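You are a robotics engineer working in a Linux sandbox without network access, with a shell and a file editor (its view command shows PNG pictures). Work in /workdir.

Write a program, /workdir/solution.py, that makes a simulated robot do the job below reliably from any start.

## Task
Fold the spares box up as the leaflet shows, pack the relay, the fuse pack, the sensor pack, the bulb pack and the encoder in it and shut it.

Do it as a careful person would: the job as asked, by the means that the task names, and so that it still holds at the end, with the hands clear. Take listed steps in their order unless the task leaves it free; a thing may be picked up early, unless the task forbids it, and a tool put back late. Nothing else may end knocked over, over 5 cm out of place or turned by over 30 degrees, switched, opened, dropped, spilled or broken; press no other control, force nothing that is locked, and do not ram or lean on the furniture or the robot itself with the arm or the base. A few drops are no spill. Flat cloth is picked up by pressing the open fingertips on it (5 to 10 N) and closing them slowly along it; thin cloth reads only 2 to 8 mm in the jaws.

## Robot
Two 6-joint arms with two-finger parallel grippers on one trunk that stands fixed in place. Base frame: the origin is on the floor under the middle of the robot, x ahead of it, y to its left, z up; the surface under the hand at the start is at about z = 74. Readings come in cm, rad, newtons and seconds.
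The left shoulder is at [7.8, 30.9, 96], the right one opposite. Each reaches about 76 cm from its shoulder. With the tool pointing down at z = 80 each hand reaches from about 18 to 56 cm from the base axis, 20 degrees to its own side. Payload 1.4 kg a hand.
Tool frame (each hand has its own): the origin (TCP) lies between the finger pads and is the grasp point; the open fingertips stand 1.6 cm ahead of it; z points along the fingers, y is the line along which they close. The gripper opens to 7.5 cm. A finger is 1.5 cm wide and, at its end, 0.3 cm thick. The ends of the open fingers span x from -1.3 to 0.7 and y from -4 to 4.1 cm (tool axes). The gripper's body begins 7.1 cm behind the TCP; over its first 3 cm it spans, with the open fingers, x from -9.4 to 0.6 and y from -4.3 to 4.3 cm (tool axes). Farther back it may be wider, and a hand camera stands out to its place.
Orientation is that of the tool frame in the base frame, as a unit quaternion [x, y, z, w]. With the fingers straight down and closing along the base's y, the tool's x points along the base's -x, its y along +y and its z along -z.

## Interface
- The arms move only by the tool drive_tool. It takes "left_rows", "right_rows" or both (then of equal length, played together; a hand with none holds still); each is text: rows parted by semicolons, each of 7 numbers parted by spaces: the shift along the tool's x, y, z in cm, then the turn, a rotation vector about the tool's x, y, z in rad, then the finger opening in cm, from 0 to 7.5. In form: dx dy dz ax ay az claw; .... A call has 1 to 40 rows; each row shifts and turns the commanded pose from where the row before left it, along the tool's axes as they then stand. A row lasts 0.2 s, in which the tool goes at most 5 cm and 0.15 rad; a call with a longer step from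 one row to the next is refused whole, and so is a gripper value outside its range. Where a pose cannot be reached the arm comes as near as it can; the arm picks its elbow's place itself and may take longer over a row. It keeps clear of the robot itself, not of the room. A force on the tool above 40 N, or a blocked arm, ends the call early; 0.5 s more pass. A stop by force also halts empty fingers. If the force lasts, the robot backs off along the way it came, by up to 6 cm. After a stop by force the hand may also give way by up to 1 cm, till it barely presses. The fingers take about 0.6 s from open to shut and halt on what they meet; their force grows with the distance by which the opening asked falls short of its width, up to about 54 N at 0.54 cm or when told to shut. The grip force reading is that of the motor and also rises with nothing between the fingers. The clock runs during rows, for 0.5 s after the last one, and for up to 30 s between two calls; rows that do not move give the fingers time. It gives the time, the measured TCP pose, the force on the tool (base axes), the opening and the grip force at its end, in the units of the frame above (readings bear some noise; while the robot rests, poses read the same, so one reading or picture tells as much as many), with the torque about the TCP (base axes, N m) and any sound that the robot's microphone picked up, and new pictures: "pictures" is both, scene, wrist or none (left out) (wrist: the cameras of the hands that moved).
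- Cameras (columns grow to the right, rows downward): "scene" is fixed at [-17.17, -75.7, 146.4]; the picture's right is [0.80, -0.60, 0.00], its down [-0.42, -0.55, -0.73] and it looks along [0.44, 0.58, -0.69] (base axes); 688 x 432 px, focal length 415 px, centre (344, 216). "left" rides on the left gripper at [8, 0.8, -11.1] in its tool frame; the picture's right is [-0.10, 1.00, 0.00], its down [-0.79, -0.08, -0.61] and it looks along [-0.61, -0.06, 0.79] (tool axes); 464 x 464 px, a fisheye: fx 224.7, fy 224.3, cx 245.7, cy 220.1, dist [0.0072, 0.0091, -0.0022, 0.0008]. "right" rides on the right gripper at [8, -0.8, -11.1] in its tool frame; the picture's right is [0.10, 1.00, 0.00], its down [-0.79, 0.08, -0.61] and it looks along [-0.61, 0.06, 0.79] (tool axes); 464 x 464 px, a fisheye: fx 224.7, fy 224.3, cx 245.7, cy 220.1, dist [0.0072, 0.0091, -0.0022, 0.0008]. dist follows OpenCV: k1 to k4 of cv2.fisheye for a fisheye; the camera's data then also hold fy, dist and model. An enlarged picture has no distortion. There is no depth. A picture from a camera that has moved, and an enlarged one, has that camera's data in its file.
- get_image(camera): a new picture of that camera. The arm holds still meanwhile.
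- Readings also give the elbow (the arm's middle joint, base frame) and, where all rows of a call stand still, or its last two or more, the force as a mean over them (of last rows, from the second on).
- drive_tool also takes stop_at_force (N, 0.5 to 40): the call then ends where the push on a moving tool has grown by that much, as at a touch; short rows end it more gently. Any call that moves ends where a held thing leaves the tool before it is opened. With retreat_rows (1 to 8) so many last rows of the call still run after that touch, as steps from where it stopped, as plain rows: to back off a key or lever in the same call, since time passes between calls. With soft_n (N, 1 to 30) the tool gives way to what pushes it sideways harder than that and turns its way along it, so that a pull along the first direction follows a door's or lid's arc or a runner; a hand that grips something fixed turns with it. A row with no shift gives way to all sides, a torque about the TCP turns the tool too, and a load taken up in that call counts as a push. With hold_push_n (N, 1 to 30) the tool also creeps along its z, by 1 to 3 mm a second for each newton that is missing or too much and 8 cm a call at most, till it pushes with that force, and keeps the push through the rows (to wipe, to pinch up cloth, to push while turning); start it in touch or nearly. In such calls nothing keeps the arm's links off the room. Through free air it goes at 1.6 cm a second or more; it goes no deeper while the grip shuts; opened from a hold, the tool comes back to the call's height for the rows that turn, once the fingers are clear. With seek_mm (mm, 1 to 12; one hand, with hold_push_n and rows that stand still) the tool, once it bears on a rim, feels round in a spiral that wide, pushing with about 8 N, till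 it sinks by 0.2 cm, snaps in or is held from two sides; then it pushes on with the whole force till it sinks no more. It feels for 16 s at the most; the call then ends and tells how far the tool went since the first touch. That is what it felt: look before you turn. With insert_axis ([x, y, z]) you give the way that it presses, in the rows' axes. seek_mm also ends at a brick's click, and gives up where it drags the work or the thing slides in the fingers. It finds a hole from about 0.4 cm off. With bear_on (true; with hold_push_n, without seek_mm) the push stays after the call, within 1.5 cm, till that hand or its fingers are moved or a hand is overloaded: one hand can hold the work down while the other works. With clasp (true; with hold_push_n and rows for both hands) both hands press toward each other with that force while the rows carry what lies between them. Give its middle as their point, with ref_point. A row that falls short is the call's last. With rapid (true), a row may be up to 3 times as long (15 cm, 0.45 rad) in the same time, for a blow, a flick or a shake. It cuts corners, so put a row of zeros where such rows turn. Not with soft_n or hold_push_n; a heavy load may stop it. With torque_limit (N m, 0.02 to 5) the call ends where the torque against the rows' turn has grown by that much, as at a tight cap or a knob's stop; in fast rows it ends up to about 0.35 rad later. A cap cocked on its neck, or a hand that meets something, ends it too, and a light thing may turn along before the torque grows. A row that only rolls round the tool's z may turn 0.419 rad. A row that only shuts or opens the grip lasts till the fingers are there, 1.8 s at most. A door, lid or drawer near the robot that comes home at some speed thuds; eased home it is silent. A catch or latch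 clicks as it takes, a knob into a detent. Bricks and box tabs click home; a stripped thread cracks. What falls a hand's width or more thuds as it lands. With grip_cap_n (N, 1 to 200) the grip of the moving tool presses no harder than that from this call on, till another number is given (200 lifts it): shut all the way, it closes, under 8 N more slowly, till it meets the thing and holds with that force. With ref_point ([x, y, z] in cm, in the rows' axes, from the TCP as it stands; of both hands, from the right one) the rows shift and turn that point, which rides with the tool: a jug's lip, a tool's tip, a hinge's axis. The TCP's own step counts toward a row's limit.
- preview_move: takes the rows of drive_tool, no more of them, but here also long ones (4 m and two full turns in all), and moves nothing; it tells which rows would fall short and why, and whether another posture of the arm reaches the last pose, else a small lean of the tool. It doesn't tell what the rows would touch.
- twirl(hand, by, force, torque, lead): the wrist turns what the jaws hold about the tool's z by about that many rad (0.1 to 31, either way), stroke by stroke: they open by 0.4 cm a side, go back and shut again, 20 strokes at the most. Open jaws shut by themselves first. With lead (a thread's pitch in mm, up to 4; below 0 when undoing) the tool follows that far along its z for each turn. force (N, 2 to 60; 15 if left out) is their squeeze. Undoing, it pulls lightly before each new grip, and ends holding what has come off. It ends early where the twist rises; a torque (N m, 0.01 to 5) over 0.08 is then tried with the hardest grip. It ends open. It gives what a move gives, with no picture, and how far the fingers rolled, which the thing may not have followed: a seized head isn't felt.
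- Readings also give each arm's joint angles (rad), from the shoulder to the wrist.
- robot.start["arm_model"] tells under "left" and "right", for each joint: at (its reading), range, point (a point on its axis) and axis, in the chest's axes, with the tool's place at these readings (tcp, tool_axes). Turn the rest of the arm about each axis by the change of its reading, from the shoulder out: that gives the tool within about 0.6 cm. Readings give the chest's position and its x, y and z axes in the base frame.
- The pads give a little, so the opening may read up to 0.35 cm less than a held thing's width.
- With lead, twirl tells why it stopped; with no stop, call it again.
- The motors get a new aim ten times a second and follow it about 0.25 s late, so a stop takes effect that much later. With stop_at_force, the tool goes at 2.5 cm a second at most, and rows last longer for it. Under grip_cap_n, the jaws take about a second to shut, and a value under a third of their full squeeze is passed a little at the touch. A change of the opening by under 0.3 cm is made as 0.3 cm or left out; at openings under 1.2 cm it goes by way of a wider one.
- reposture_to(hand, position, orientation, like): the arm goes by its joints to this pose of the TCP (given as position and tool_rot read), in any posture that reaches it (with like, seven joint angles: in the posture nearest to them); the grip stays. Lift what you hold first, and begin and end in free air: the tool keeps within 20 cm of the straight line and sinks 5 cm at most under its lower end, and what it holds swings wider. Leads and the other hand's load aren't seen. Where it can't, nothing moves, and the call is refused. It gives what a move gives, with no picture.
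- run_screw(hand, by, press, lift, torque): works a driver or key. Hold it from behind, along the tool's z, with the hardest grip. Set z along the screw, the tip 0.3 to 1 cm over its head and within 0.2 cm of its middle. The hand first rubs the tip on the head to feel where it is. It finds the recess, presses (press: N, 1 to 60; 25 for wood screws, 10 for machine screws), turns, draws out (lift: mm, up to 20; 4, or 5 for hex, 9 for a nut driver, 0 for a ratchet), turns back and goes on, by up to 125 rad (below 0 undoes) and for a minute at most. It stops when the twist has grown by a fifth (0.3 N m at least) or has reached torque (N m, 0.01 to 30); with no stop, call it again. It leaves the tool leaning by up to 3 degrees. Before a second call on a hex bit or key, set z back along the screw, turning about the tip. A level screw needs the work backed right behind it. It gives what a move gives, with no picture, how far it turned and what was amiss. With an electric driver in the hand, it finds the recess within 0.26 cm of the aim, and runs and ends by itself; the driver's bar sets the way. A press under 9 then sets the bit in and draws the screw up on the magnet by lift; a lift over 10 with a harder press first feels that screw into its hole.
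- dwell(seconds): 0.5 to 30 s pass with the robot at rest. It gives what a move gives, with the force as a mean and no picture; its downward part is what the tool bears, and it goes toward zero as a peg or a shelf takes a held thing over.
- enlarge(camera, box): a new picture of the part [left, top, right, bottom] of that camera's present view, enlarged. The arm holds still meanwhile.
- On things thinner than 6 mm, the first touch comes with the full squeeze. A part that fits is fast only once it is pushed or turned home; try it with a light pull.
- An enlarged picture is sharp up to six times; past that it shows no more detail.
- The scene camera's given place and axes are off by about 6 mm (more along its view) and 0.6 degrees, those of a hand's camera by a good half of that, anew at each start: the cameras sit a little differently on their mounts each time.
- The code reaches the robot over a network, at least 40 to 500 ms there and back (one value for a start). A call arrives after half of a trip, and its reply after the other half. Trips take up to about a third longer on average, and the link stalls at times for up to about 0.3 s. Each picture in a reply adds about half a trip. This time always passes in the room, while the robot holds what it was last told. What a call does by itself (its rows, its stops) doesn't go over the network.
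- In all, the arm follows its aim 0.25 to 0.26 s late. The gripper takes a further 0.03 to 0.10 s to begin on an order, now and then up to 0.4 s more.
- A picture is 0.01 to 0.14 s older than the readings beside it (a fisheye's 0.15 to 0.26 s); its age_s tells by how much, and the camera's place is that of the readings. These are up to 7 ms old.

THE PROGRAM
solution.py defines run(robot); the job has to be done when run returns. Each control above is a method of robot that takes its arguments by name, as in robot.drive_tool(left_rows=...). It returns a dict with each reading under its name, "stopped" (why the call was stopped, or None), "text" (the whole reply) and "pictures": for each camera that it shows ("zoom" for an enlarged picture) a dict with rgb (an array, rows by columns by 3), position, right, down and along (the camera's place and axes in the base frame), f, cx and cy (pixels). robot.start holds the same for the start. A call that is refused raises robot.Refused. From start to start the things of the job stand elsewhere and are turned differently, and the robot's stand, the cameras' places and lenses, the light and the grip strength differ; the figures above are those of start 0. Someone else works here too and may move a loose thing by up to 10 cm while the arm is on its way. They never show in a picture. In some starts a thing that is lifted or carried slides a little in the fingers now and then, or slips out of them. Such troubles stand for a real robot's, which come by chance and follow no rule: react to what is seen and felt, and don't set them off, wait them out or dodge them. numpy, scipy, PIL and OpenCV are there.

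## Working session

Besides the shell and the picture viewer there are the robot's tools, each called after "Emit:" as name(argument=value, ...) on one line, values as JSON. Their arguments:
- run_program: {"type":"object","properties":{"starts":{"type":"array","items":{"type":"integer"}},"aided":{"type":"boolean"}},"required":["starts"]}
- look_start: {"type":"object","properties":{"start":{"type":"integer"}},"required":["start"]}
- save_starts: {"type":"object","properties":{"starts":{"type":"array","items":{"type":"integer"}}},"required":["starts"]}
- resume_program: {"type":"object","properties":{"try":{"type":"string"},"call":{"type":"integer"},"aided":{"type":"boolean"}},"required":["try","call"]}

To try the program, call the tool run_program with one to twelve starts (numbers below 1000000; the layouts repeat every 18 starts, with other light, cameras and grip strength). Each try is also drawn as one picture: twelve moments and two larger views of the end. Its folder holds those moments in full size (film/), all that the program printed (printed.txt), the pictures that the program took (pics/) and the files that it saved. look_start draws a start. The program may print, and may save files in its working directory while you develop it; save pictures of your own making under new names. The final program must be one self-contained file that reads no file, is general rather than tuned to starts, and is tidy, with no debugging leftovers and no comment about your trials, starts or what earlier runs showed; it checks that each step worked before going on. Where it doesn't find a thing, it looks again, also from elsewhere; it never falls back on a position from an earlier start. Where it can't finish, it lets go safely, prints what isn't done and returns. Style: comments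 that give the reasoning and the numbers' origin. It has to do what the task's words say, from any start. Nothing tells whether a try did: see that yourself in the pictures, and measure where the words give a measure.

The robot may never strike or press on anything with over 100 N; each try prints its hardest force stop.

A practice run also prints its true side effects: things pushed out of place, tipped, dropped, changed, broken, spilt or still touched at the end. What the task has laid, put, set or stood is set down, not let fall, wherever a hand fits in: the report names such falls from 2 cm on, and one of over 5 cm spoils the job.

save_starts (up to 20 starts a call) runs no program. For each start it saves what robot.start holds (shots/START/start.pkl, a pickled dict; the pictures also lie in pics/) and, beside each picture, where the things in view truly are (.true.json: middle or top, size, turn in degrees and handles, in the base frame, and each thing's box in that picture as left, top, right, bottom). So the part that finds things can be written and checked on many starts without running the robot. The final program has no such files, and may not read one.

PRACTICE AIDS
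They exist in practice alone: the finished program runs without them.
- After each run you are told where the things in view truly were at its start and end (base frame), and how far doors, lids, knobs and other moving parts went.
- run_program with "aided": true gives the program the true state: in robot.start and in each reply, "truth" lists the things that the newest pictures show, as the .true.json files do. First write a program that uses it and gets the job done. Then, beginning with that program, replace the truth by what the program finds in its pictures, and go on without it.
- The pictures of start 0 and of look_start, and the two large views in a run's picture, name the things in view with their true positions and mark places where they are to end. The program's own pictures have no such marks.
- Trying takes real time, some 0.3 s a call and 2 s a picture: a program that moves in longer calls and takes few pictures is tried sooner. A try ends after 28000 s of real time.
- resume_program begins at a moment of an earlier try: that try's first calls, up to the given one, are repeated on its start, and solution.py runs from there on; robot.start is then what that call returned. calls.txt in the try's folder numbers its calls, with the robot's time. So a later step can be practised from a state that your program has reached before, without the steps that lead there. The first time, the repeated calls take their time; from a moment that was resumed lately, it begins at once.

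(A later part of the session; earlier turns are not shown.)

```bash
cd /workdir && ls -la . src dev2 tools && wc -l src/*.py && cat build.sh
```

```text
.:
total 144
drwxr-xr-x 12 agent agent  4096 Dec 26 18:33 .
drwxr-xr-x 22 root  root   4096 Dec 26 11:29 ..
-rwxr-xr-x  1 agent agent   120 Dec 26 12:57 build.sh
drwxr-xr-x  2 agent agent  4096 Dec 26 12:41 dev
drwxr-xr-x  2 agent agent  4096 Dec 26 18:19 dev2
drwxr-xr-x  3 agent agent  4096 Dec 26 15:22 old
drwxr-xr-x  2 agent agent  4096 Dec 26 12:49 pics
drwxr-xr-x 63 agent agent  4096 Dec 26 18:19 runs
drwxr-xr-x 20 agent agent  4096 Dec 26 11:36 shots
-rw-r--r--  1 agent agent 91864 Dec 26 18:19 solution.py
drwxr-xr-x  2 agent agent  4096 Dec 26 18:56 src
drwxr-xr-x  2 agent agent  4096 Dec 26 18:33 src_old
drwxr-xr-x  3 agent agent  4096 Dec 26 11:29 start0
drwxr-xr-x  2 agent agent  4096 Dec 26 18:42 tools

dev2:
total 40
drwxr-xr-x  2 agent agent 4096 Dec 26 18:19 .
drwxr-xr-x 12 agent agent 4096 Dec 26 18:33 ..
-rw-r--r--  1 agent agent 5758 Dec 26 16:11 hooks.py
-rw-r--r--  1 agent agent  416 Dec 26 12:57 x1.py
-rw-r--r--  1 agent agent 1464 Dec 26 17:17 x2.py
-rw-r--r--  1 agent agent  342 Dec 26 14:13 x3.py
-rw-r--r--  1 agent agent 1501 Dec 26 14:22 x4.py
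-rw-r--r--  1 agent agent 2318 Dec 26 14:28 x5.py
-rw-r--r--  1 agent agent 3139 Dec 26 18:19 x6.py

src:
total 148
drwxr-xr-x  2 agent agent  4096 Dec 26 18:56 .
drwxr-xr-x 12 agent agent  4096 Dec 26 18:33 ..
-rw-r--r--  1 agent agent  2570 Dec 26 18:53 a_geom.py
-rw-r--r--  1 agent agent  7528 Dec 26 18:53 b_arm.py
-rw-r--r--  1 agent agent  5583 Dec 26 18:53 c_box.py
-rw-r--r--  1 agent agent 13884 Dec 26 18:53 d_see.py
-rw-r--r--  1 agent agent  7750 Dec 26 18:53 e_room.py
-rw-r--r--  1 agent agent 13478 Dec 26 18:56 f_hands.py
-rw-r--r--  1 agent agent  4086 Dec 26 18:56 g_survey.py
-rw-r--r--  1 agent agent 16926 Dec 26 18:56 h_ways.py
-rw-r--r--  1 agent agent 11664 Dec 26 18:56 i_plan.py
-rw-r--r--  1 agent agent 39429 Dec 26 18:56 j_job.py
-rw-r--r--  1 agent agent   409 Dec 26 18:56 k_main.py

tools:
total 156
drwxr-xr-x  2 agent agent  4096 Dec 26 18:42 .
drwxr-xr-x 12 agent agent  4096 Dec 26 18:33 ..
-rw-r--r--  1 agent agent  1386 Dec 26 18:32 b1.py
-rw-r--r--  1 agent agent  1392 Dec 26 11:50 cal.py
-rw-r--r--  1 agent agent  1687 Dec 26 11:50 cal2.py
-rw-r--r--  1 agent agent  1453 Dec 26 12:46 col.py
-rw-r--r--  1 agent agent  2367 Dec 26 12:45 coll.py
-rw-r--r--  1 agent agent  1051 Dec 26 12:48 common.py
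-rw-r--r--  1 agent agent   770 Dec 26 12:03 fric.py
-rw-r--r--  1 agent agent   694 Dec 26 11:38 geo0.py
-rw-r--r--  1 agent agent   957 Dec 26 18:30 i1.py
-rw-r--r--  1 agent agent  2114 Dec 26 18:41 i2.py
-rw-r--r--  1 agent agent  1050 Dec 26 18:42 i3.py
-rw-r--r--  1 agent agent 22088 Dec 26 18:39 k1.npy
-rw-r--r--  1 agent agent  2666 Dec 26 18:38 k1.py
-rwxr-xr-x  1 agent agent   240 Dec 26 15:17 l.sh
-rw-r--r--  1 agent agent   826 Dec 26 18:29 l1.py
-rw-r--r--  1 agent agent  1800 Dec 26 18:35 l2.py
-rw-r--r--  1 agent agent   783 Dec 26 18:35 l3.py
-rw-r--r--  1 agent agent   652 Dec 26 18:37 l4.py
-rw-r--r--  1 agent agent   599 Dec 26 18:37 l5.py
-rwxr-xr-x  1 agent agent   169 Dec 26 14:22 log.sh
-rwxr-xr-x  1 agent agent   337 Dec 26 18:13 m.sh
-rw-r--r--  1 agent agent  1469 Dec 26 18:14 maps.py
-rw-r--r--  1 agent agent  1320 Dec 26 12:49 plan_view.py
-rw-r--r--  1 agent agent   383 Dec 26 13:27 sh.py
-rw-r--r--  1 agent agent   821 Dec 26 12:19 stiff.py
-rw-r--r--  1 agent agent   788 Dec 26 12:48 t1.py
-rw-r--r--  1 agent agent   927 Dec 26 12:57 t2.py
-rw-r--r--  1 agent agent  1521 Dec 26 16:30 t3.py
-rw-r--r--  1 agent agent   654 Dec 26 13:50 t4.py
-rw-r--r--  1 agent agent   866 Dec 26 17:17 t5.py
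-rw-r--r--  1 agent agent  1311 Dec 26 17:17 t6.py
-rw-r--r--  1 agent agent  1027 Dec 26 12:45 top.py
   109 src/a_geom.py
   120 src/b_arm.py
   111 src/c_box.py
   234 src/d_see.py
   124 src/e_room.py
   231 src/f_hands.py
    77 src/g_survey.py
   253 src/h_ways.py
   173 src/i_plan.py
   657 src/j_job.py
    14 src/k_main.py
  2103 total
#!/bin/bash
cd /workdir; cat src/*.py "$@" > solution.py; python3 -c "import ast;ast.parse(open('solution.py').read())"
```

```bash
cd /workdir && cat src/a_geom.py src/b_arm.py src/c_box.py
```

```text
import itertools
import re
from collections import Counter, namedtuple

import cv2
import numpy as np
from scipy import ndimage
from scipy.optimize import least_squares
from scipy.spatial import cKDTree
from scipy.spatial.distance import cdist
from scipy.spatial.transform import Rotation

# ---------------------------------------------------------------------------------------------------- geometry
# Lengths are in cm and angles in degrees, except joint angles (rad). Poses are 4 x 4 matrices, or stacks of them.
X, Y, Z = np.eye(3)
TABLE = 74.0
HANDS = ("left", "right")
OTHER = {"left": "right", "right": "left"}


class Failed(Exception):
    """A step that can't be done, with what is amiss."""


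def norm(v):
    return np.linalg.norm(v, axis=-1)


def unit(v):
    return np.asarray(v, float) / norm(v)[..., None]


def cos(deg):
    return np.cos(np.radians(deg))


def sin(deg):
    return np.sin(np.radians(deg))


def atan(y, x):
    return np.degrees(np.arctan2(y, x))


def turn(axis, deg):
    k = np.cross(np.eye(3), unit(axis)[..., None, :])
    deg = np.asarray(deg, float)[..., None, None]
    return np.eye(3) + sin(deg) * k + (1 - cos(deg)) * (k @ k)


def spin(rotvec):
    return Rotation.from_rotvec(rotvec).as_matrix()


def rotvec(R):
    return Rotation.from_matrix(R).as_rotvec()


def pose(R=np.eye(3), p=np.zeros(3)):
    T = np.zeros(np.broadcast_shapes(np.shape(R)[:-2], np.shape(p)[:-1]) + (4, 4))
    T[..., :3, :3], T[..., :3, 3], T[..., 3, 3] = R, p, 1
    return T


def rotate(R, v):
    return (R[..., :3, :3] @ np.asarray(v, float)[..., None])[..., 0]


def apply(T, p):
    return rotate(T, p) + T[..., :3, 3]


def inv(T):
    R = np.swapaxes(T[..., :3, :3], -1, -2)
    return pose(R, -rotate(R, T[..., :3, 3]))


def placed(R, at, point):
    """The pose with rotation R that puts its own `point` at `at`."""
    return pose(R, np.asarray(at, float) - rotate(R, point))


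def about(point, axis, deg):
    return placed(turn(axis, deg), point, point)


def blend(A, B, t):
    t = np.asarray(t, float)[..., None]
    return pose(A[:3, :3] @ spin(t * rotvec(A[:3, :3].T @ B[:3, :3])), A[:3, 3] + t * (B[:3, 3] - A[:3, 3]))


def frame(z, x):
    """The rotation with this z axis whose x axis is as near to `x` as can be."""
    z = unit(z)
    x = unit(x - z * (x * z).sum(-1, keepdims=True))
    return np.stack([x, np.cross(z, x), z + 0 * x], -1)


def raised(T, height):
    return pose(p=height * Z) @ T


def heading(T):
    return atan(T[..., 1, 0], T[..., 0, 0])


def wrapped(deg):
    return (deg + 180) % 360 - 180


# ---------------------------------------------------------------------------------------------------- the arms
TIP = np.array([0.0, 0.0, 1.6])        # middle of the fingertips' ends, in the tool frame
OPEN = 7.5
# Balls (x, y, z, radius; tool frame) that wrap a finger, with y counted from its pad, and the rest of the hand.
FINGER = np.array([[-.3, .15, .9, .6], [-.7, .5, -.9, 1.1], [-.7, 1, -3.4, 1.3], [-3.2, 1, -3.6, 1.3],
                   [-.8, 1.2, -6, 1.5], [-4.2, 1.2, -5.8, 1.5], [-8, 1.2, -5.6, 1.5]])
PALM = np.array([[-2, 2, -8.6, 2.7], [-2, -2, -8.6, 2.7], [-6.8, 2, -8.6, 2.7], [-6.8, -2, -8.6, 2.7],
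                 [-4.4, 0, -13, 3.2], [-4.4, 0, -17, 3.4], [8.3, 1.2, -11.4, 1.9], [8.3, -1.2, -11.4, 1.9], [3.5, 0, -12.3, 1]])
TIPS = 4                               # the first four balls are the fingers' ends, which are meant to touch things


class Arm:
    """Kinematics of one arm, both as its motors read and, after calibration, as it truly stands."""
    # Upper arm, forearm, wrist link, shoulder offset, the forearm's built-in bend and the TCP as seen from the
    # wrist's cross: all as they follow from the joint axes in robot.start["arm_model"].
    UPPER, FORE, LINK, OFFSET, BEND = 26.4, 25.22, 7.4, 2.0, 0.2403
    TCP = np.array([4.4, 0.0, 16.63])
    # N m per rad of each joint's servo: a push F needs the aim to lie J'F / stiffness beyond the contact.
    STIFFNESS = np.array([80.0, 80, 80, 10, 10, 10])
    LEAD = 12.5                        # the robot takes an arm that stays some 15 cm from its aim for blocked
    # Calibration: joint offsets, sag per cm of the hand's lever, shift and turn of the arm's foot and of the camera.
    # The spreads are what the robot's description allows (2 to 6 degrees at the hand, 3 mm at the camera).
    SPREAD = np.array([.04] * 6 + [0, 3e-4, 3e-4, 1.5e-3, 1e-3, 0] + [.3, .3, .5] + [.005] * 3 + [.35] * 3 + [.007] * 3) + 1e-9

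    def __init__(self, start, hand):
        model = start["arm_model"][hand]
        s = -1.0 if hand == "left" else 1.0
        self.sign, self.zero = np.array([s, 1, 1, 1, -s, s]), np.array([0, 0, 0, 0, np.pi / 2, 0])
        self.foot = np.array([*model["point"][0][:2], model["point"][1][2] + start["chest position"][2]])
        ends = np.array([self.joints(np.array(model["range"])[:, i]) for i in (0, 1)])
        self.low, self.high = ends.min(0), ends.max(0)
        self.mount = inv(self.read_pose(self.joints(start[hand + "_joint angles"]))) @ camera_pose(start["pictures"][hand])
        self.cal = np.zeros(24)

    def joints(self, reading):
        """The six real joints of a reading, whose third entry is always 0."""
        return (np.delete(np.asarray(reading, float), 2) - self.zero) * self.sign

    def chain(self, q):
        """The tool's pose, and a point and the axis of each joint."""
        q = np.moveaxis(np.asarray(q, float), -1, 0)[..., None]
        out, side = np.cos(q[0]) * X + np.sin(q[0]) * Y, np.cos(q[0]) * Y - np.sin(q[0]) * X
        way = lambda a: np.sin(a) * out + np.cos(a) * Z
        shoulder = self.foot + self.OFFSET * out
        elbow = shoulder + self.UPPER * way(q[1])
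        wrist = elbow + self.FORE * way(q[1] + q[2] - self.BEND)
        d, e = way(q[1] + q[2] + q[3]), way(q[1] + q[2] + q[3] + np.pi / 2)
        cross = wrist + self.LINK * d
        z, y = np.cos(q[4]) * d + np.sin(q[4]) * side, np.cos(q[4]) * side - np.sin(q[4]) * d
        R = np.stack([np.cos(q[5]) * e + np.sin(q[5]) * y, np.cos(q[5]) * y - np.sin(q[5]) * e, z], -1)
        return (pose(R, cross + R @ self.TCP), np.stack([self.foot + 0 * z, shoulder, elbow, wrist, cross, cross], -2),
                np.stack([Z + 0 * z, side, side, side, -e, z], -2))

    def read_pose(self, q):
        return self.chain(q)[0]

    def levers(self, q, point):
        """How far a point of the tool moves per rad of each joint."""
        T, points, axes = self.chain(q)
        return np.cross(axes, apply(T, point)[..., None, :] - points)

    def error(self, q):
        return self.cal[:6] + self.cal[6:12] * self.levers(q, PALM[4, :3])[..., 2]

    def shift(self):
        return placed(spin(self.cal[15:18]), self.foot + self.cal[12:15], self.foot)

    def true_pose(self, q):
        return self.shift() @ self.read_pose(q + self.error(q))

    def camera(self, q):
        return self.true_pose(q) @ self.mount @ pose(spin(self.cal[21:]), self.cal[18:21])

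    def solve(self, T):
        """The readings at which the tool truly stands at T (elbow up); out of reach, the elbow bends backward."""
        T = inv(self.shift()) @ T
        x, z = T[..., :3, 0], T[..., :3, 2]
        w = apply(T, -self.TCP) - self.foot
        yaw = np.arctan2(w[..., 1:2], w[..., :1])
        out, side = np.cos(yaw) * X + np.sin(yaw) * Y, np.cos(yaw) * Y - np.sin(yaw) * X
        dot = lambda a, b: (a * b).sum(-1, keepdims=True)
        swing, pitch = np.arcsin(np.clip(dot(z, side), -1, 1)), np.arctan2(dot(z, out), z[..., 2:]) % (2 * np.pi)
        d, e = np.sin(pitch) * out + np.cos(pitch) * Z, np.cos(pitch) * out - np.sin(pitch) * Z
        roll = np.arctan2(dot(x, np.cos(swing) * side - np.sin(swing) * d), dot(x, e))
        k = w - self.LINK * d - self.OFFSET * out
        c = (dot(k, k) - self.UPPER ** 2 - self.FORE ** 2) / (2 * self.UPPER * self.FORE)
        bend = np.where(c < 1, np.arccos(np.clip(c, -1, 1)), 1 - c)
        lift = np.arctan2(dot(k, out), k[..., 2:]) - np.arctan2(self.FORE * np.sin(bend), self.UPPER + self.FORE * np.cos(bend))
        q = np.concatenate([yaw, lift, bend + self.BEND, pitch - lift - bend - self.BEND, swing, roll], -1)
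        return q - self.error(q)

    def room(self, q):
        """Degrees left to the nearest joint stop; an elbow within 15 degrees of straight counts as at its stop."""
        return np.degrees(np.minimum(np.minimum(q - self.low, self.high - q).min(-1), q[..., 2] - self.BEND - .26))

    def give(self, q, force, point):
        """What to add to the aim so that this point of the tool pushes with this force, or as hard as LEAD allows."""
        levers = self.levers(q, point)
        lead = (levers * np.asarray(force)[..., None, :]).sum(-1) / 100 / self.STIFFNESS
        return lead / np.maximum(norm((levers * lead[..., None]).sum(-2)) / self.LEAD, 1)[..., None]

    def softness(self, q):
        """How far the aim lies from the fingertips for each newton that they push down with."""
        levers = self.levers(q, TIP)
        return norm((levers * levers[..., 2:] / 100 / self.STIFFNESS[:, None]).sum(-2))

    def balls(self, q, opening):
        """Centres and radii of balls that wrap the hand and the arm."""
        T, p, axes = self.chain(q + self.error(q))
        hand = np.vstack([np.stack([FINGER, FINGER * [1, -1, 1, 1]], 1).reshape(-1, 4), PALM])
        apart = np.r_[np.tile([.5, -.5], len(FINGER)), np.zeros(len(PALM))][:, None] * Y
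        local = hand[:, :3] + np.asarray(opening, float)[..., None, None] * apart
        shoulder, elbow, wrist, cross = (p[..., i, :] for i in range(1, 5))
        # The motor of the fifth joint stands out 6 cm along that joint's axis.
        arm = [cross + 6.3 * axes[..., 4, :], .4 * cross + .6 * wrist + 3.5 * axes[..., 4, :]]
        arm += [wrist + t * (elbow - wrist) for t in (0, .25, .5, .75, 1)] + [elbow + t * (shoulder - elbow) for t in (.3, .6, .9)]
        centres = np.concatenate([apply(T[..., None, :, :], local), np.stack(arm, -2)], -2)
        return apply(self.shift(), centres), np.r_[hand[:, 3], 3.7, 3.2, 4, 4, 4, 4, 5, 4, 4, 4]


# ---------------------------------------------------------------------------------------------------- the box
# The blank, measured on pictures of it, in the box's own frame: x toward its right side, y toward the lid, z up from
# the middle of the card. Each panel: parent, a point on its crease, the crease's axis, and its outline when flat.
CARD = 0.3


def _mirrored(half):
    return half + [(-x, y) for x, y in half[::-1]]


PANELS = {
    "base": (None, (0, 0), X, _mirrored([(9.65, -8.16), (9.65, 8.16)])),
    "front": ("base", (0, -8.16), -X, _mirrored([(9.8, -12.95), (9.8, -8.16)])),
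    "top": ("front", (0, -12.95), -X, _mirrored([(9.4, -13.63), (9.4, -12.95)])),
    "inner": ("top", (0, -13.63), -X, _mirrored([(9.1, -18.3), (9.4, -13.63)])),
    "back": ("base", (0, 8.16), X, _mirrored([(9.65, 8.16), (9.65, 13.0)])),
    "lid": ("back", (0, 13.0), X, _mirrored([(9.25, 13.0), (9.25, 28.32)])),
    "flap": ("lid", (0, 28.32), X, _mirrored([(8.7, 28.32), (7.55, 32.3)])),
}
for _n, _s in (("right", 1), ("left", -1)):
    for _name, _parent, _point, _axis, _outline in (
            ("side", "base", (9.65, 0), -_s * Y, [(9.65, -7.82), (14.48, -7.82), (14.48, 7.82), (9.65, 7.82)]),
            ("front ear", _n + " side", (0, -7.82), -X,
             [(10, -13.75), (13.3, -13.75), (14.27, -11.75), (14.27, -7.82), (10, -7.82)]),
            ("back ear", _n + " side", (0, 7.82), X, [(10, 7.82), (14.27, 7.82), (14.27, 11.4), (13.3, 13.35), (10, 13.35)]),
            ("wing", "lid", (9.17, 0), -_s * Y,
             [(9.17, 13.65), (10, 13.85), (11.2, 14.8), (12.4, 16.4), (13.2, 18), (13.2, 26.15), (9.17, 27.7)]),
            ("tab", "inner", (0, -18.3), -X, [(3.8, -18.6), (6.85, -18.6), (7.05, -18.3), (3.6, -18.3)])):
        PANELS[_n + " " + _name] = (_parent, (_s * _point[0], _point[1]), _axis, [(_s * x, y) for x, y in _outline][::_s])
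NAMES = list(PANELS)
PARENT = [NAMES.index(p[0] or "base") for p in PANELS.values()]
PIVOT = np.array([(*p[1], 0) for p in PANELS.values()], float)
AXIS = np.array([p[2] for p in PANELS.values()])
OUTLINE = [np.array(p[3], np.float32) for p in PANELS.values()]
CARRIES = np.eye(len(NAMES), dtype=bool)            # [a, b]: panel b swings with the crease of panel a
for _k in range(len(NAMES) - 1, 0, -1):
    CARRIES[PARENT[_k]] |= CARRIES[_k]


def _inside(k, points):
    """How deep flat points lie inside the (convex) outline of panel k."""
    a = OUTLINE[k]
    along = unit(np.roll(a, -1, 0) - a)
    inward = np.c_[-along[:, 1], along[:, 0]]
    return (points[..., :2] @ inward.T - (a * inward).sum(1)).min(-1)


def _samples():
    """Points 0.6 cm apart round each panel (panel, place, outward normal, is it a cut edge), and some on its face."""
    rim, face = [], []
    for k, corners in enumerate(OUTLINE):
        for a, b in zip(corners, np.roll(corners, -1, 0)):
            count, normal = max(1, int(norm(b - a) / .6)), unit([b[1] - a[1], a[0] - b[0]])
            for p in a + (np.arange(count)[:, None] + .5) / count * (b - a):
                joined = any(_inside(j, p + .05 * normal) > 0 for j in range(len(NAMES)) if k == PARENT[j] or j == PARENT[k])
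                rim.append((k, *p, 0, *normal, 0, not joined))
        grid = np.stack(np.meshgrid(np.arange(-14.4, 15, 1.6), np.arange(-18, 33, 1.6)), -1).reshape(-1, 2)
        face += [(k, *p, 0) for p in np.vstack([grid[_inside(k, grid) > 0], corners])]
    rim, face = np.array(rim), np.array(face)
    return rim[:, 0].astype(int), rim[:, 1:4], rim[:, 4:7], rim[:, 7] > 0, face[:, 0].astype(int), face[:, 1:]


RIM_PANEL, RIM, RIM_NORMAL, RIM_CUT, FACE_PANEL, FACE = _samples()


class Box:
    """Where the box's base lies, and the angle of each crease (0 flat, 90 as in the finished box)."""

    def __init__(self, base, angles=None):
        self.base, self.angles = base, np.zeros(len(NAMES)) if angles is None else np.array(angles, float)

    def __getitem__(self, names):
        """The angle of a crease, or the sum for several that are parted by commas."""
        return sum(self.angles[NAMES.index(name)] for name in names.split(","))

    def bent(self, angles):
        return Box(self.base, [angles.get(n, a) for n, a in zip(NAMES, self.angles)])

    def moved(self, dx, dy, deg):
        return Box(pose(p=(dx, dy, 0)) @ about(self.base[:3, 3], Z, deg) @ self.base, self.angles)

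    def panels(self):
        """For each panel, the pose that takes its flat outline to where it is now."""
        T = about(PIVOT, AXIS, self.angles)
        T[0] = self.base
        for k in range(1, len(NAMES)):
            T[k] = T[PARENT[k]] @ T[k]
        return T

    def point(self, name, flat):
        return apply(self.panels()[NAMES.index(name)], flat)

    def cloud(self, without=()):
        keep = ~np.isin(FACE_PANEL, [NAMES.index(n) for n in without])
        return apply(self.panels()[FACE_PANEL[keep]], FACE[keep])

    def flat(self):
        """The same box with its base exactly level on the table."""
        return Box(pose(turn(Z, heading(self.base)), [*self.base[:2, 3], TABLE + CARD / 2]), self.angles)

    def hit(self, eye, rays, margin=0.0):
        """[panel, ray]: the distance at which the ray from `eye` meets the panel; infinite if it misses."""
        far = np.full((len(NAMES), len(rays)), np.inf)
        for k, T in enumerate(self.panels()):
            o, d = apply(inv(T), eye), rays @ T[:3, :3]
            t = -o[2] / np.where(abs(d[:, 2]) < 1e-6, 1e-6, d[:, 2])
            met = (t > 0) & (_inside(k, o + t[:, None] * d) > -margin)
            far[k, met] = t[met]
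        return far
```

```bash
cd /workdir && cat src/d_see.py src/e_room.py
```

```text
# ---------------------------------------------------------------------------------------------------- pictures
def camera_pose(picture):
    u, _, v = np.linalg.svd(np.column_stack([picture["right"], picture["down"], picture["along"]]))
    return pose(u @ v, picture["position"])


def sample(image, px):
    px = np.asarray(px, np.float32)
    rows = px.reshape(-1, px.shape[-2], 2)
    return cv2.remap(image, rows[..., 0], rows[..., 1], cv2.INTER_LINEAR).reshape(px.shape[:-1] + image.shape[2:])


def filled(shape, polygons):
    mask = np.zeros(shape, np.float32)
    for corners in polygons:
        cv2.fillPoly(mask, [np.clip(corners * 8, -4e4, 4e4).round().astype(np.int32)], 1, shift=3)
    return mask


def warmth(rgb):
    """About +0.10 on card, -0.14 on the blue table and 0 on grey; the 60 keeps grain in the dark from counting."""
    return (rgb[..., 0] - rgb[..., 2]) / (rgb.sum(-1) + 60)


class View:
    """A picture with its camera, and with what its colours say about card and table."""

    def __init__(self, picture, T, centres, radii):
        """`centres` and `radii` are the balls that wrap the robot's arms."""
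        self.T = T
        self.focal = np.array([picture["f"], picture.get("fy", picture["f"])])
        self.centre = np.array([picture["cx"], picture["cy"]]) - .5
        self.lens = [*picture["dist"][::-1], 1] if picture.get("model") == "fisheye" else None
        rgb = cv2.GaussianBlur(np.asarray(picture["rgb"], np.float32), (0, 0), .7)
        table = warmth(rgb) < -.1
        if table.sum() > 1000:                       # the table's blue serves as the white balance
            rgb *= np.float32([78, 104, 133]) / np.median(rgb[table], 0)
        self.rgb, self.warm, self.light = rgb, warmth(rgb), rgb.mean(-1)
        self.green = (rgb[..., 1] - (rgb[..., 0] + rgb[..., 2]) / 2) / (rgb.sum(-1) + 60)
        arms = np.zeros(self.light.shape, np.uint8)
        for centre, px, radius in zip(apply(inv(T), centres), self.pixel(centres), radii):
            if centre[2] > 0 and norm(centre) > radius + 1:
                size = np.arcsin(min(radius / norm(centre), .9)) if self.lens else radius / centre[2]
                cv2.circle(arms, tuple(px.astype(int)), int(self.focal[0] * size), 1, -1)
        # Grey is floor or leaflet, unless an arm may be there; then it says nothing, like the fisheye's black corners.
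        self.blind = (arms > 0) & (abs(self.warm) < .06) | (self.light < 8)
        card = np.clip((self.warm - .03) / .03, 0, 1) * (self.warm < .22) * (self.light < 225)
        blue = np.clip((-self.warm - .05) / .04, 0, 1)
        self.evidence = (card - np.maximum(blue, .6 * (self.warm < .02)) * ~self.blind).astype(np.float32)
        # A cut edge shows its flutes as a dark line on the card.
        closed = cv2.morphologyEx(self.light, cv2.MORPH_CLOSE, np.ones((9, 9), np.uint8))
        amid = cv2.blur(card.astype(np.float32), (11, 11))
        self.line = cv2.GaussianBlur(np.clip(1 - self.light / (closed + 1), 0, .5) * (amid > .7), (0, 0), 1.3)
        # At a panel's edge the colour steps by some 5 % a pixel; on bare card it changes by 1 %.
        slope = norm(np.stack([*np.gradient(np.log(self.light + 10)), *np.gradient(3 * self.warm)], -1))
        free = cv2.dilate(self.blind.astype(np.uint8), np.ones((5, 5))) == 0
        self.step = cv2.GaussianBlur((np.minimum(slope, .08) - .025) * (amid > .25) * free, (0, 0), 1.5)

    def pixel(self, points, T=None):
        d = apply(inv(self.T if T is None else T), points)
        if self.lens is None:
            return self.centre + self.focal * d[..., :2] / np.maximum(d[..., 2:], 1e-2)
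        r = norm(d[..., :2])[..., None] + 1e-9
        angle = np.arctan2(r, d[..., 2:])
        return self.centre + self.focal * d[..., :2] / r * angle * np.polyval(self.lens, angle ** 2)

    def ray(self, px):
        m = (np.asarray(px, float) - self.centre) / self.focal
        depth = np.ones_like(m[..., :1])
        if self.lens is not None:
            angle = r = norm(m)[..., None] + 1e-9
            for _ in range(5):
                angle = r / np.polyval(self.lens, angle ** 2)
            m, depth = m / r * np.sin(angle), np.cos(angle)
        return rotate(self.T, unit(np.concatenate([m, depth], -1)))

    def at_height(self, rays, z):
        return self.T[:3, 3] + rays * (z - self.T[2, 3]) / np.minimum(rays[..., 2:], -1e-3)

    def edges(self, box):
        """The box's rim points that are not hidden by it: their numbers, flat places, normals in the picture and
        lengths in pixels, whether they have the background behind them, and whether they show a raised cut edge."""
        T = box.panels()[RIM_PANEL]
        p, out, up = apply(T, RIM), rotate(T, RIM_NORMAL), T[:, :3, 2]
        eye = self.T[:3, 3]
        px = self.pixel(p)
        along = self.pixel(p + .05 * np.cross(up, out)) - px
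        n = unit(np.c_[along[:, 1], -along[:, 0]] + 1e-9)
        n *= np.sign(((self.pixel(p + .05 * out) - px) * n).sum(1) + 1e-9)[:, None]
        # Of the card's two faces, the one that reaches farther out in the picture makes the outline.
        face = np.sign(((self.pixel(p + .05 * up) - px) * n).sum(1)) * CARD / 2
        outer = self.pixel(p + face[:, None] * up)
        far = box.hit(eye, unit(p - eye))
        far[RIM_PANEL, np.arange(len(p))] = np.inf
        shown = np.flatnonzero(far.min(0) > norm(p - eye) - .5)
        clear = np.all([np.isinf(box.hit(eye, self.ray(outer + k * n), .1)).all(0) for k in (3.5, 7)], 0)
        line = ~clear & RIM_CUT & ((unit(eye - p) * out).sum(1) > .25) & (apply(inv(box.base), p)[:, 2] > 1)
        flat = RIM + (face * ~line)[:, None] * Z
        return shown, flat[shown], n[shown], norm(along)[shown] * .6 / .05, clear[shown], line[shown]

    def agreement(self, box, inner=False):
        """Card-coloured pixels inside the box's outline less the table-coloured ones; with `inner`, also the steps
        of light along its cut edges, a full one weighing as much as a band of card 9 pixels wide."""
        px = self.pixel(apply(box.panels()[RIM_PANEL], RIM))
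        mask = filled(self.light.shape, [px[RIM_PANEL == k] for k in range(len(NAMES))])
        score = cv2.sumElems(self.evidence * mask)[0]
        if inner:
            index, _, _, length, _, _ = self.edges(box)
            score += 150 * (sample(self.step, px[index]) * length)[RIM_CUT[index]].sum()
        return score

    def match(self, box, reach):
        """For each expected edge point, the pixel of the likeliest real edge within `reach` pixels across it."""
        index, flat, n, _, clear, line = self.edges(box)
        px = self.pixel(apply(box.panels()[RIM_PANEL[index]], flat))
        keep = (clear | line) & (sample(self.light, px) > 8)
        index, flat, n, line, px = index[keep], flat[keep], n[keep], line[keep], px[keep]
        if len(index) < 10:
            return index[:0], flat[:0], n[:0], n[:0], 0
        steps = np.arange(-reach - 3, reach + 3.01, .5)
        path = px[:, None] + steps[:, None] * n[:, None]
        warm, evidence, dark = sample(self.warm, path), sample(self.evidence, path), sample(self.line, path)
        border = (warm[:, 4:-8] - warm[:, 8:-4]) * (evidence[:, :-12] > .3) * (evidence[:, 12:] < -.3)
        strength = np.where(line[:, None], dark[:, 6:-6] - .04, border) * np.exp(-.3 * (steps[6:-6] / reach) ** 2)
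        best = strength.argmax(1)
        rows, mid = np.arange(len(best)), np.clip(best, 1, strength.shape[1] - 2)
        before, peak, after = (strength[rows, mid + k] for k in (-1, 0, 1))
        offset = steps[6:-6][best] + .5 * np.clip(.5 * (before - after) / np.minimum(before - 2 * peak + after, -1e-6), -.5, .5)
        found = (peak > .04) & (best == mid)
        # An outline point counts as refuted where the picture shows only card, or only table, on both sides of it.
        inner, outer = evidence[:, len(steps) // 2 - 6], evidence[:, len(steps) // 2 + 6]
        refuted = ~line & ~found & ((inner < -.5) | (outer > .5))
        return index[found], flat[found], n[found], (px + offset[:, None] * n)[found], refuted.sum()


def shifted(view, box, slack, unknown):
    """The box moved by up to `slack` cm, and by 4 degrees for each of them, to where its outline has card inside it
    and table outside. Panels that swing with the `unknown` creases are left out."""
    known = ~CARRIES[[NAMES.index(n) for n in unknown]].any(0)
    steps = np.array(list(itertools.product(np.linspace(-1, 1, 11), repeat=3)))
    while slack > .6:
        index, flat, n, _, clear, _ = view.edges(box)
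        use = clear & known[RIM_PANEL[index]]
        if use.sum() < 20:
            break
        p = apply(box.panels()[RIM_PANEL[index]], flat)[use][::2]
        across = unit(view.ray(view.pixel(p) + n[use][::2]) - view.ray(view.pixel(p))) * max(slack / 5, .3)
        moves = placed(turn(Z, 4 * slack * steps[:, 2]), box.base[:3, 3] + slack * steps * [1, 1, 0], box.base[:3, 3])
        inner, outer = (sample(view.evidence, view.pixel(apply(moves[:, None], p + s * across))) for s in (-1, 1))
        # Of places that fit alike, the nearest is taken.
        score = (np.minimum(inner, -outer) + .3 * (inner - outer)).sum(1) - 2 * norm(steps) ** 2
        box, slack = Box(moves[score.argmax()] @ box.base, box.angles), slack / 3
    return box


def swung(view, box, ranges, step):
    """The box with each of the creases, in turn, at the angle in its range that fits best. A key of `ranges` may name
    several creases, parted by commas, that bend alike."""
    for names, (low, high) in ranges.items():
        tries = [box.bent(dict.fromkeys(names.split(","), a)) for a in np.linspace(low, high, int((high - low) / step) + 2)]
        box = max(tries, key=lambda b: view.agreement(b, True))
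    return box


def search(view, box, slack, ranges):
    """Coarse fit of the box's place and of the angles in `ranges`."""
    box = shifted(view, box, slack, [n for names in ranges for n in names.split(",")])
    if len(ranges) == 2:                   # two creases may hide each other's error, so all their pairs are tried
        grids = [[dict.fromkeys(names.split(","), a) for a in np.linspace(*ends, 9)] for names, ends in ranges.items()]
        box = max((box.bent({**a, **b}) for a, b in itertools.product(*grids)), key=view.agreement)
    box = swung(view, box, ranges, 4)
    for step in (.4, .2):
        for _ in range(8):
            best = max([box] + [box.moved(*(s * step * e * [1, 1, 3])) for e in np.eye(3) for s in (1, -1)], key=view.agreement)
            if best is box:
                break
            box = best
    near = lambda angle, low, high: (max(low, angle - 9), min(high, angle + 9))
    return swung(view, box, {names: near(box[names.split(",")[0]], *ends) for names, ends in ranges.items()}, 2.5)


def refine(view, box, lift, spread, reaches=(10, 6, 4, 3)):
    """Fine fit to the edges. `lift` (cm) and `spread` (degrees, for each crease) say how far the box may seem to be
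    off the table and its creases off their known angles. Returns the box, the edge points that agree with it and
    the number that don't."""
    known = box.angles
    weight = 1 / np.r_[5, 5, lift, lift * 2, lift * 2, 15, spread[1:]] ** 2
    for reach in reaches:
        index, flat, n, seen, refuted = view.match(box, reach)
        if len(index) < 15:
            return box, None, refuted
        for _ in range(3):
            T = box.panels()
            p = apply(T[RIM_PANEL[index]], flat)
            miss = ((view.pixel(p) - seen) * n).sum(1)
            slope = np.stack([((view.pixel(p + .01 * e) - seen) * n).sum(1) - miss for e in np.eye(3)], 1) / .01
            axes = np.vstack([np.eye(3), rotate(T, AXIS)[1:]])
            pivots = np.vstack([np.tile(T[0, :3, 3], (3, 1)), apply(T, PIVOT)[1:]])
            swings = (np.cross(axes, p[:, None] - pivots) * slope[:, None]).sum(-1) * np.radians(1)
            J = np.c_[slope, swings * np.vstack([np.ones((3, len(p))), CARRIES[1:, RIM_PANEL[index]]]).T]
            # Neighbouring points share their errors, so each counts as good to 2 pixels only.
            w = .25 / (1 + (3 * miss / reach) ** 2) ** 2
            off = np.r_[0, 0, T[0, 2, 3] - TABLE - CARD / 2, np.degrees([-T[0, 1, 2], T[0, 0, 2]]), 0, (box.angles - known)[1:]]
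            x = -np.linalg.solve(J.T @ (J * w[:, None]) + np.diag(weight), J.T @ (w * miss) + weight * off)
            box = Box(pose(spin(np.radians(x[3:6])) @ T[0, :3, :3], T[0, :3, 3] + x[:3]), box.angles + np.r_[0, x[6:]])
    good = abs(miss) < 1.5
    return box, (index[good], flat[good], n[good], seen[good]), refuted + (~good).sum()


# The table is mapped in cells of 0.5 cm, over all that the arms can reach.
CELL, CORNER = 0.5, np.array([-10.0, -90.0])
GRID = np.stack([*np.meshgrid(*(c + CELL * np.arange(n) for c, n in zip(CORNER, (220, 320))), indexing="ij"),
                 np.full((220, 320), TABLE)], -1)


def lookup(field, points):
    cell = np.clip(np.round((points[..., :2] - CORNER) / CELL).astype(int), 0, np.array(field.shape) - 1)
    return field[cell[..., 0], cell[..., 1]]


def find_blank(views):
    """The flat blank: where its shape covers the most card and the least table, tried every cm and 4 degrees."""
    seen = sum(sample(v.evidence, v.pixel(GRID[::2, ::2])) for v in views).astype(np.float32)
    best = -np.inf
    for yaw in range(0, 360, 4):
        shape = filled((73, 73), [(corners @ turn(Z, yaw)[:2, :2].T + 36)[:, ::-1] for corners in OUTLINE])
        # Card just outside the outline speaks against a place, too.
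        score = cv2.filter2D(seen, -1, 2 * shape - cv2.dilate(shape, np.ones((5, 5))), borderType=cv2.BORDER_CONSTANT)
        cell = np.unravel_index(score.argmax(), score.shape)
        if score[cell] > best:
            best, box = score[cell], Box(pose(turn(Z, yaw), GRID[::2, ::2][cell] + CARD / 2 * Z))
    return box, best


# ---------------------------------------------------------------------------------------------------- the items
# Length, width and height, measured on pictures. The encoder is round.
SIZES = {"relay": (3.6, 2.8, 2.2), "fuse pack": (5.5, 3, 1.8), "sensor pack": (6.6, 3, 2.2), "bulb pack": (4.8, 3.4, 2),
         "encoder": (3.8, 3.8, 2.4)}


class Item:
    """A thing to pack; T is the pose of the middle of its foot."""

    def __init__(self, name, T=None):
        self.name, self.T, self.size = name, T, np.array(SIZES[name])
        self.bother = 1.2              # what a plan pays for having to carry this item out of its way
        grid = np.array(list(itertools.product(np.linspace(-1, 1, 7), np.linspace(-1, 1, 5), (0, 1, 2))))
        if name == "encoder":
            grid[:, :2] /= np.maximum(norm(grid[:, :2]), 1)[:, None]
        self.points = grid * self.size / 2

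    def cloud(self):
        return apply(self.T, self.points)


def likeness(view, name):
    """Where the picture has this item's own colour, and how much each pixel speaks for the item (1) or for the table
    or card round it (-1). The packs have white labels; the encoder is dark grey, with glare and white print."""
    warm, green = view.warm, view.green
    colours = {"relay": (warm > .2) & (green > -.09), "fuse pack": (warm > .1) & (green < -.07),
               "sensor pack": warm < -.26, "bulb pack": green > .06}
    coloured = np.any(list(colours.values()), 0)
    # Shadows leave some half of the light round them. Where two colours meet, a thin band may look like table or card.
    level = view.light / (cv2.medianBlur(np.clip(view.light, 1, 255).astype(np.uint8), 61))
    ground = sum(cv2.morphologyEx(np.uint8(mask & ~coloured & (level > .48)), cv2.MORPH_OPEN, np.ones((4, 4)))
                 for mask in (warm < -.08, warm > .045)) > 0
    own = colours.get(name, ~ground & ~coloured) & ~view.blind
    return own, (np.where(ground, -1, own | ~coloured & (name != "relay")) * ~view.blind).astype(np.float32)


def spot(view, name, wanted):
    """The places, among those that `wanted` allows, where the picture shows the item, with how well: up to 2 if the
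    item's outline is full of it and has only table or card round it."""
    own, fits = likeness(view, name)
    item, cell, half = Item(name), .12, 70
    count, _, stats, middles = cv2.connectedComponentsWithStats(cv2.morphologyEx(own.astype(np.uint8), cv2.MORPH_CLOSE, np.ones((5, 5))))
    patch = np.stack([*np.meshgrid(*[cell * np.arange(-half, half + 1)] * 2), np.zeros((2 * half + 1,) * 2)], -1)
    found = []
    for k in range(1, count):
        ray = view.ray(middles[k])
        seed = view.at_height(ray, TABLE + item.size[2] / 2) - item.size[2] / 2 * Z
        scale = view.focal[0] / norm(seed - view.T[:3, 3])
        share = stats[k, cv2.CC_STAT_AREA] / scale ** 2 / item.size[:2].prod()
        if ray[2] > -.35 or scale < 3 or not (.4 if name in ("relay", "encoder") else .06) < share < 2.2 or not wanted(seed):
            continue
        # The picture and the item's outline are both cast on the table, where a shift is all that is left to find.
        middle = view.at_height(ray, TABLE)
        px, best = view.pixel(middle + patch), (-np.inf,)
        seen = sample(fits, px)
        for yaws in ([0],) if name == "encoder" else (np.arange(0, 180, 12), np.arange(-8, 9, 2)):
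            for yaw in yaws + (best[1] if len(best) > 1 else 0) * np.ones(1):
                cast = view.at_height(unit(apply(pose(turn(Z, yaw), seed), item.points) - view.T[:3, 3]), TABLE)
                shape = filled((101, 101), [cv2.convexHull(((cast - middle)[:, :2] / cell + 50).astype(np.float32))])
                ring = cv2.dilate(shape, np.ones((11, 11))) - shape
                score = cv2.matchTemplate(seen, shape / shape.sum() - ring / ring.sum(), cv2.TM_CCORR)
                _, top, _, (x, y) = cv2.minMaxLoc(score)
                if top > best[0]:
                    best = (top, yaw, x, y, shape)
        quality, yaw, x, y, shape = best
        tint = (sample(own.astype(np.float32), px)[y:y + 101, x:x + 101] * shape).sum() / shape.sum()
        if quality > 1 and tint > (.45 if name in ("relay", "encoder") else .08):
            found.append((quality, scale, pose(turn(Z, yaw), seed + cell * np.array([x + 50 - half, y + 50 - half, 0]))))
    return found


def find_item(views, name, wanted, least):
    """The place that most pictures agree on, as the nearest of them shows it; None if none fits better than `least`."""
    found = [f for view in views for f in spot(view, name, wanted) if f[0] > least]
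    if not found:
        return None
    places = np.array([T[:3, 3] for _, _, T in found])
    near = cdist(places, places) < 2.5
    group = near[(near @ [quality + .1 - least for quality, _, _ in found]).argmax()]
    return max(itertools.compress(found, group), key=lambda f: f[1] * (f[0] - 1))[2]


# ---------------------------------------------------------------------------------------------------- the room
def to_platform(points):
    """Distance to the plate that carries the arms (up to x = 15.5, z from 78 to 88.5), less the 1 cm that the robot
    itself keeps from it."""
    return np.hypot(np.maximum(points[..., 0] - 15.5, 0), np.maximum(abs(points[..., 2] - 83.25) - 5.25, 0)) - 1


class Room:
    """What stands on the table and has to stay. Only a cell that has shown the table's blue, or lay under the blank or
    an item, counts as free."""

    def __init__(self, views, blank, items=()):
        blue, white, seen = (np.zeros(GRID.shape[:2]) for _ in range(3))
        for v in views:
            px = v.pixel(GRID)
            # Far off, a pixel covers more than a cell, and small errors of the camera's angle count for much.
            valid = (sample(np.float32(~v.blind), px) > .9) & (norm(GRID - v.T[:3, 3]) < (65 if v.lens else 200))
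            warm = sample(v.warm, px)
            blue += valid * (warm < -.08) * (warm > -.24) * (abs(sample(v.green, px)) < .04) * (1 if v.lens else .6)
            white += valid * (abs(warm) < .05) * (sample(v.light, px) > 140)
            seen += valid
        under = np.max([_inside(k, apply(inv(blank.base), GRID)) for k in range(len(NAMES))], 0) > -.7
        bare = ndimage.binary_opening(blue > np.clip(.3 * seen, np.minimum(1.5, .5 * seen), None), np.ones((3, 3)))
        patch, _ = ndimage.label(bare | under)
        bare &= patch == lookup(patch, blank.base[:3, 3])
        top = filled(bare.shape, [cv2.boxPoints(cv2.minAreaRect(np.argwhere(bare)[:, ::-1]))])
        self.inland = CELL * (ndimage.distance_transform_edt(top) - ndimage.distance_transform_edt(1 - top))
        for item in items:                 # seen aslant, an item hides some 2 cm of table behind it
            under |= cKDTree(item.cloud()).query(GRID, distance_upper_bound=3)[0] < 2.2
        self.things = ndimage.binary_opening((self.inland > 1.5) & ~bare & ~under, np.ones((3, 3)))
        # The leaflets are the only tall things: white from most sides, and far wider than any label.
        tall = ndimage.binary_opening(self.things & (white > .4 * seen), np.ones((7, 7)))
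        tall = ndimage.binary_dilation(tall, iterations=16, mask=self.things)
        self.to_things, self.to_tall = (CELL * ndimage.distance_transform_edt(~mask) for mask in (self.things, tall))

    def gap(self, points):
        """Distance from points to the robot's own platform or the nearest thing on the table. All but the leaflets
        are taken to be 5 cm high, as the memory modules in their tray are."""
        return np.min([to_platform(points), lookup(self.to_tall, points),
                       np.hypot(lookup(self.to_things, points), np.maximum(points[..., 2] - TABLE - 5, 0))], 0)
```

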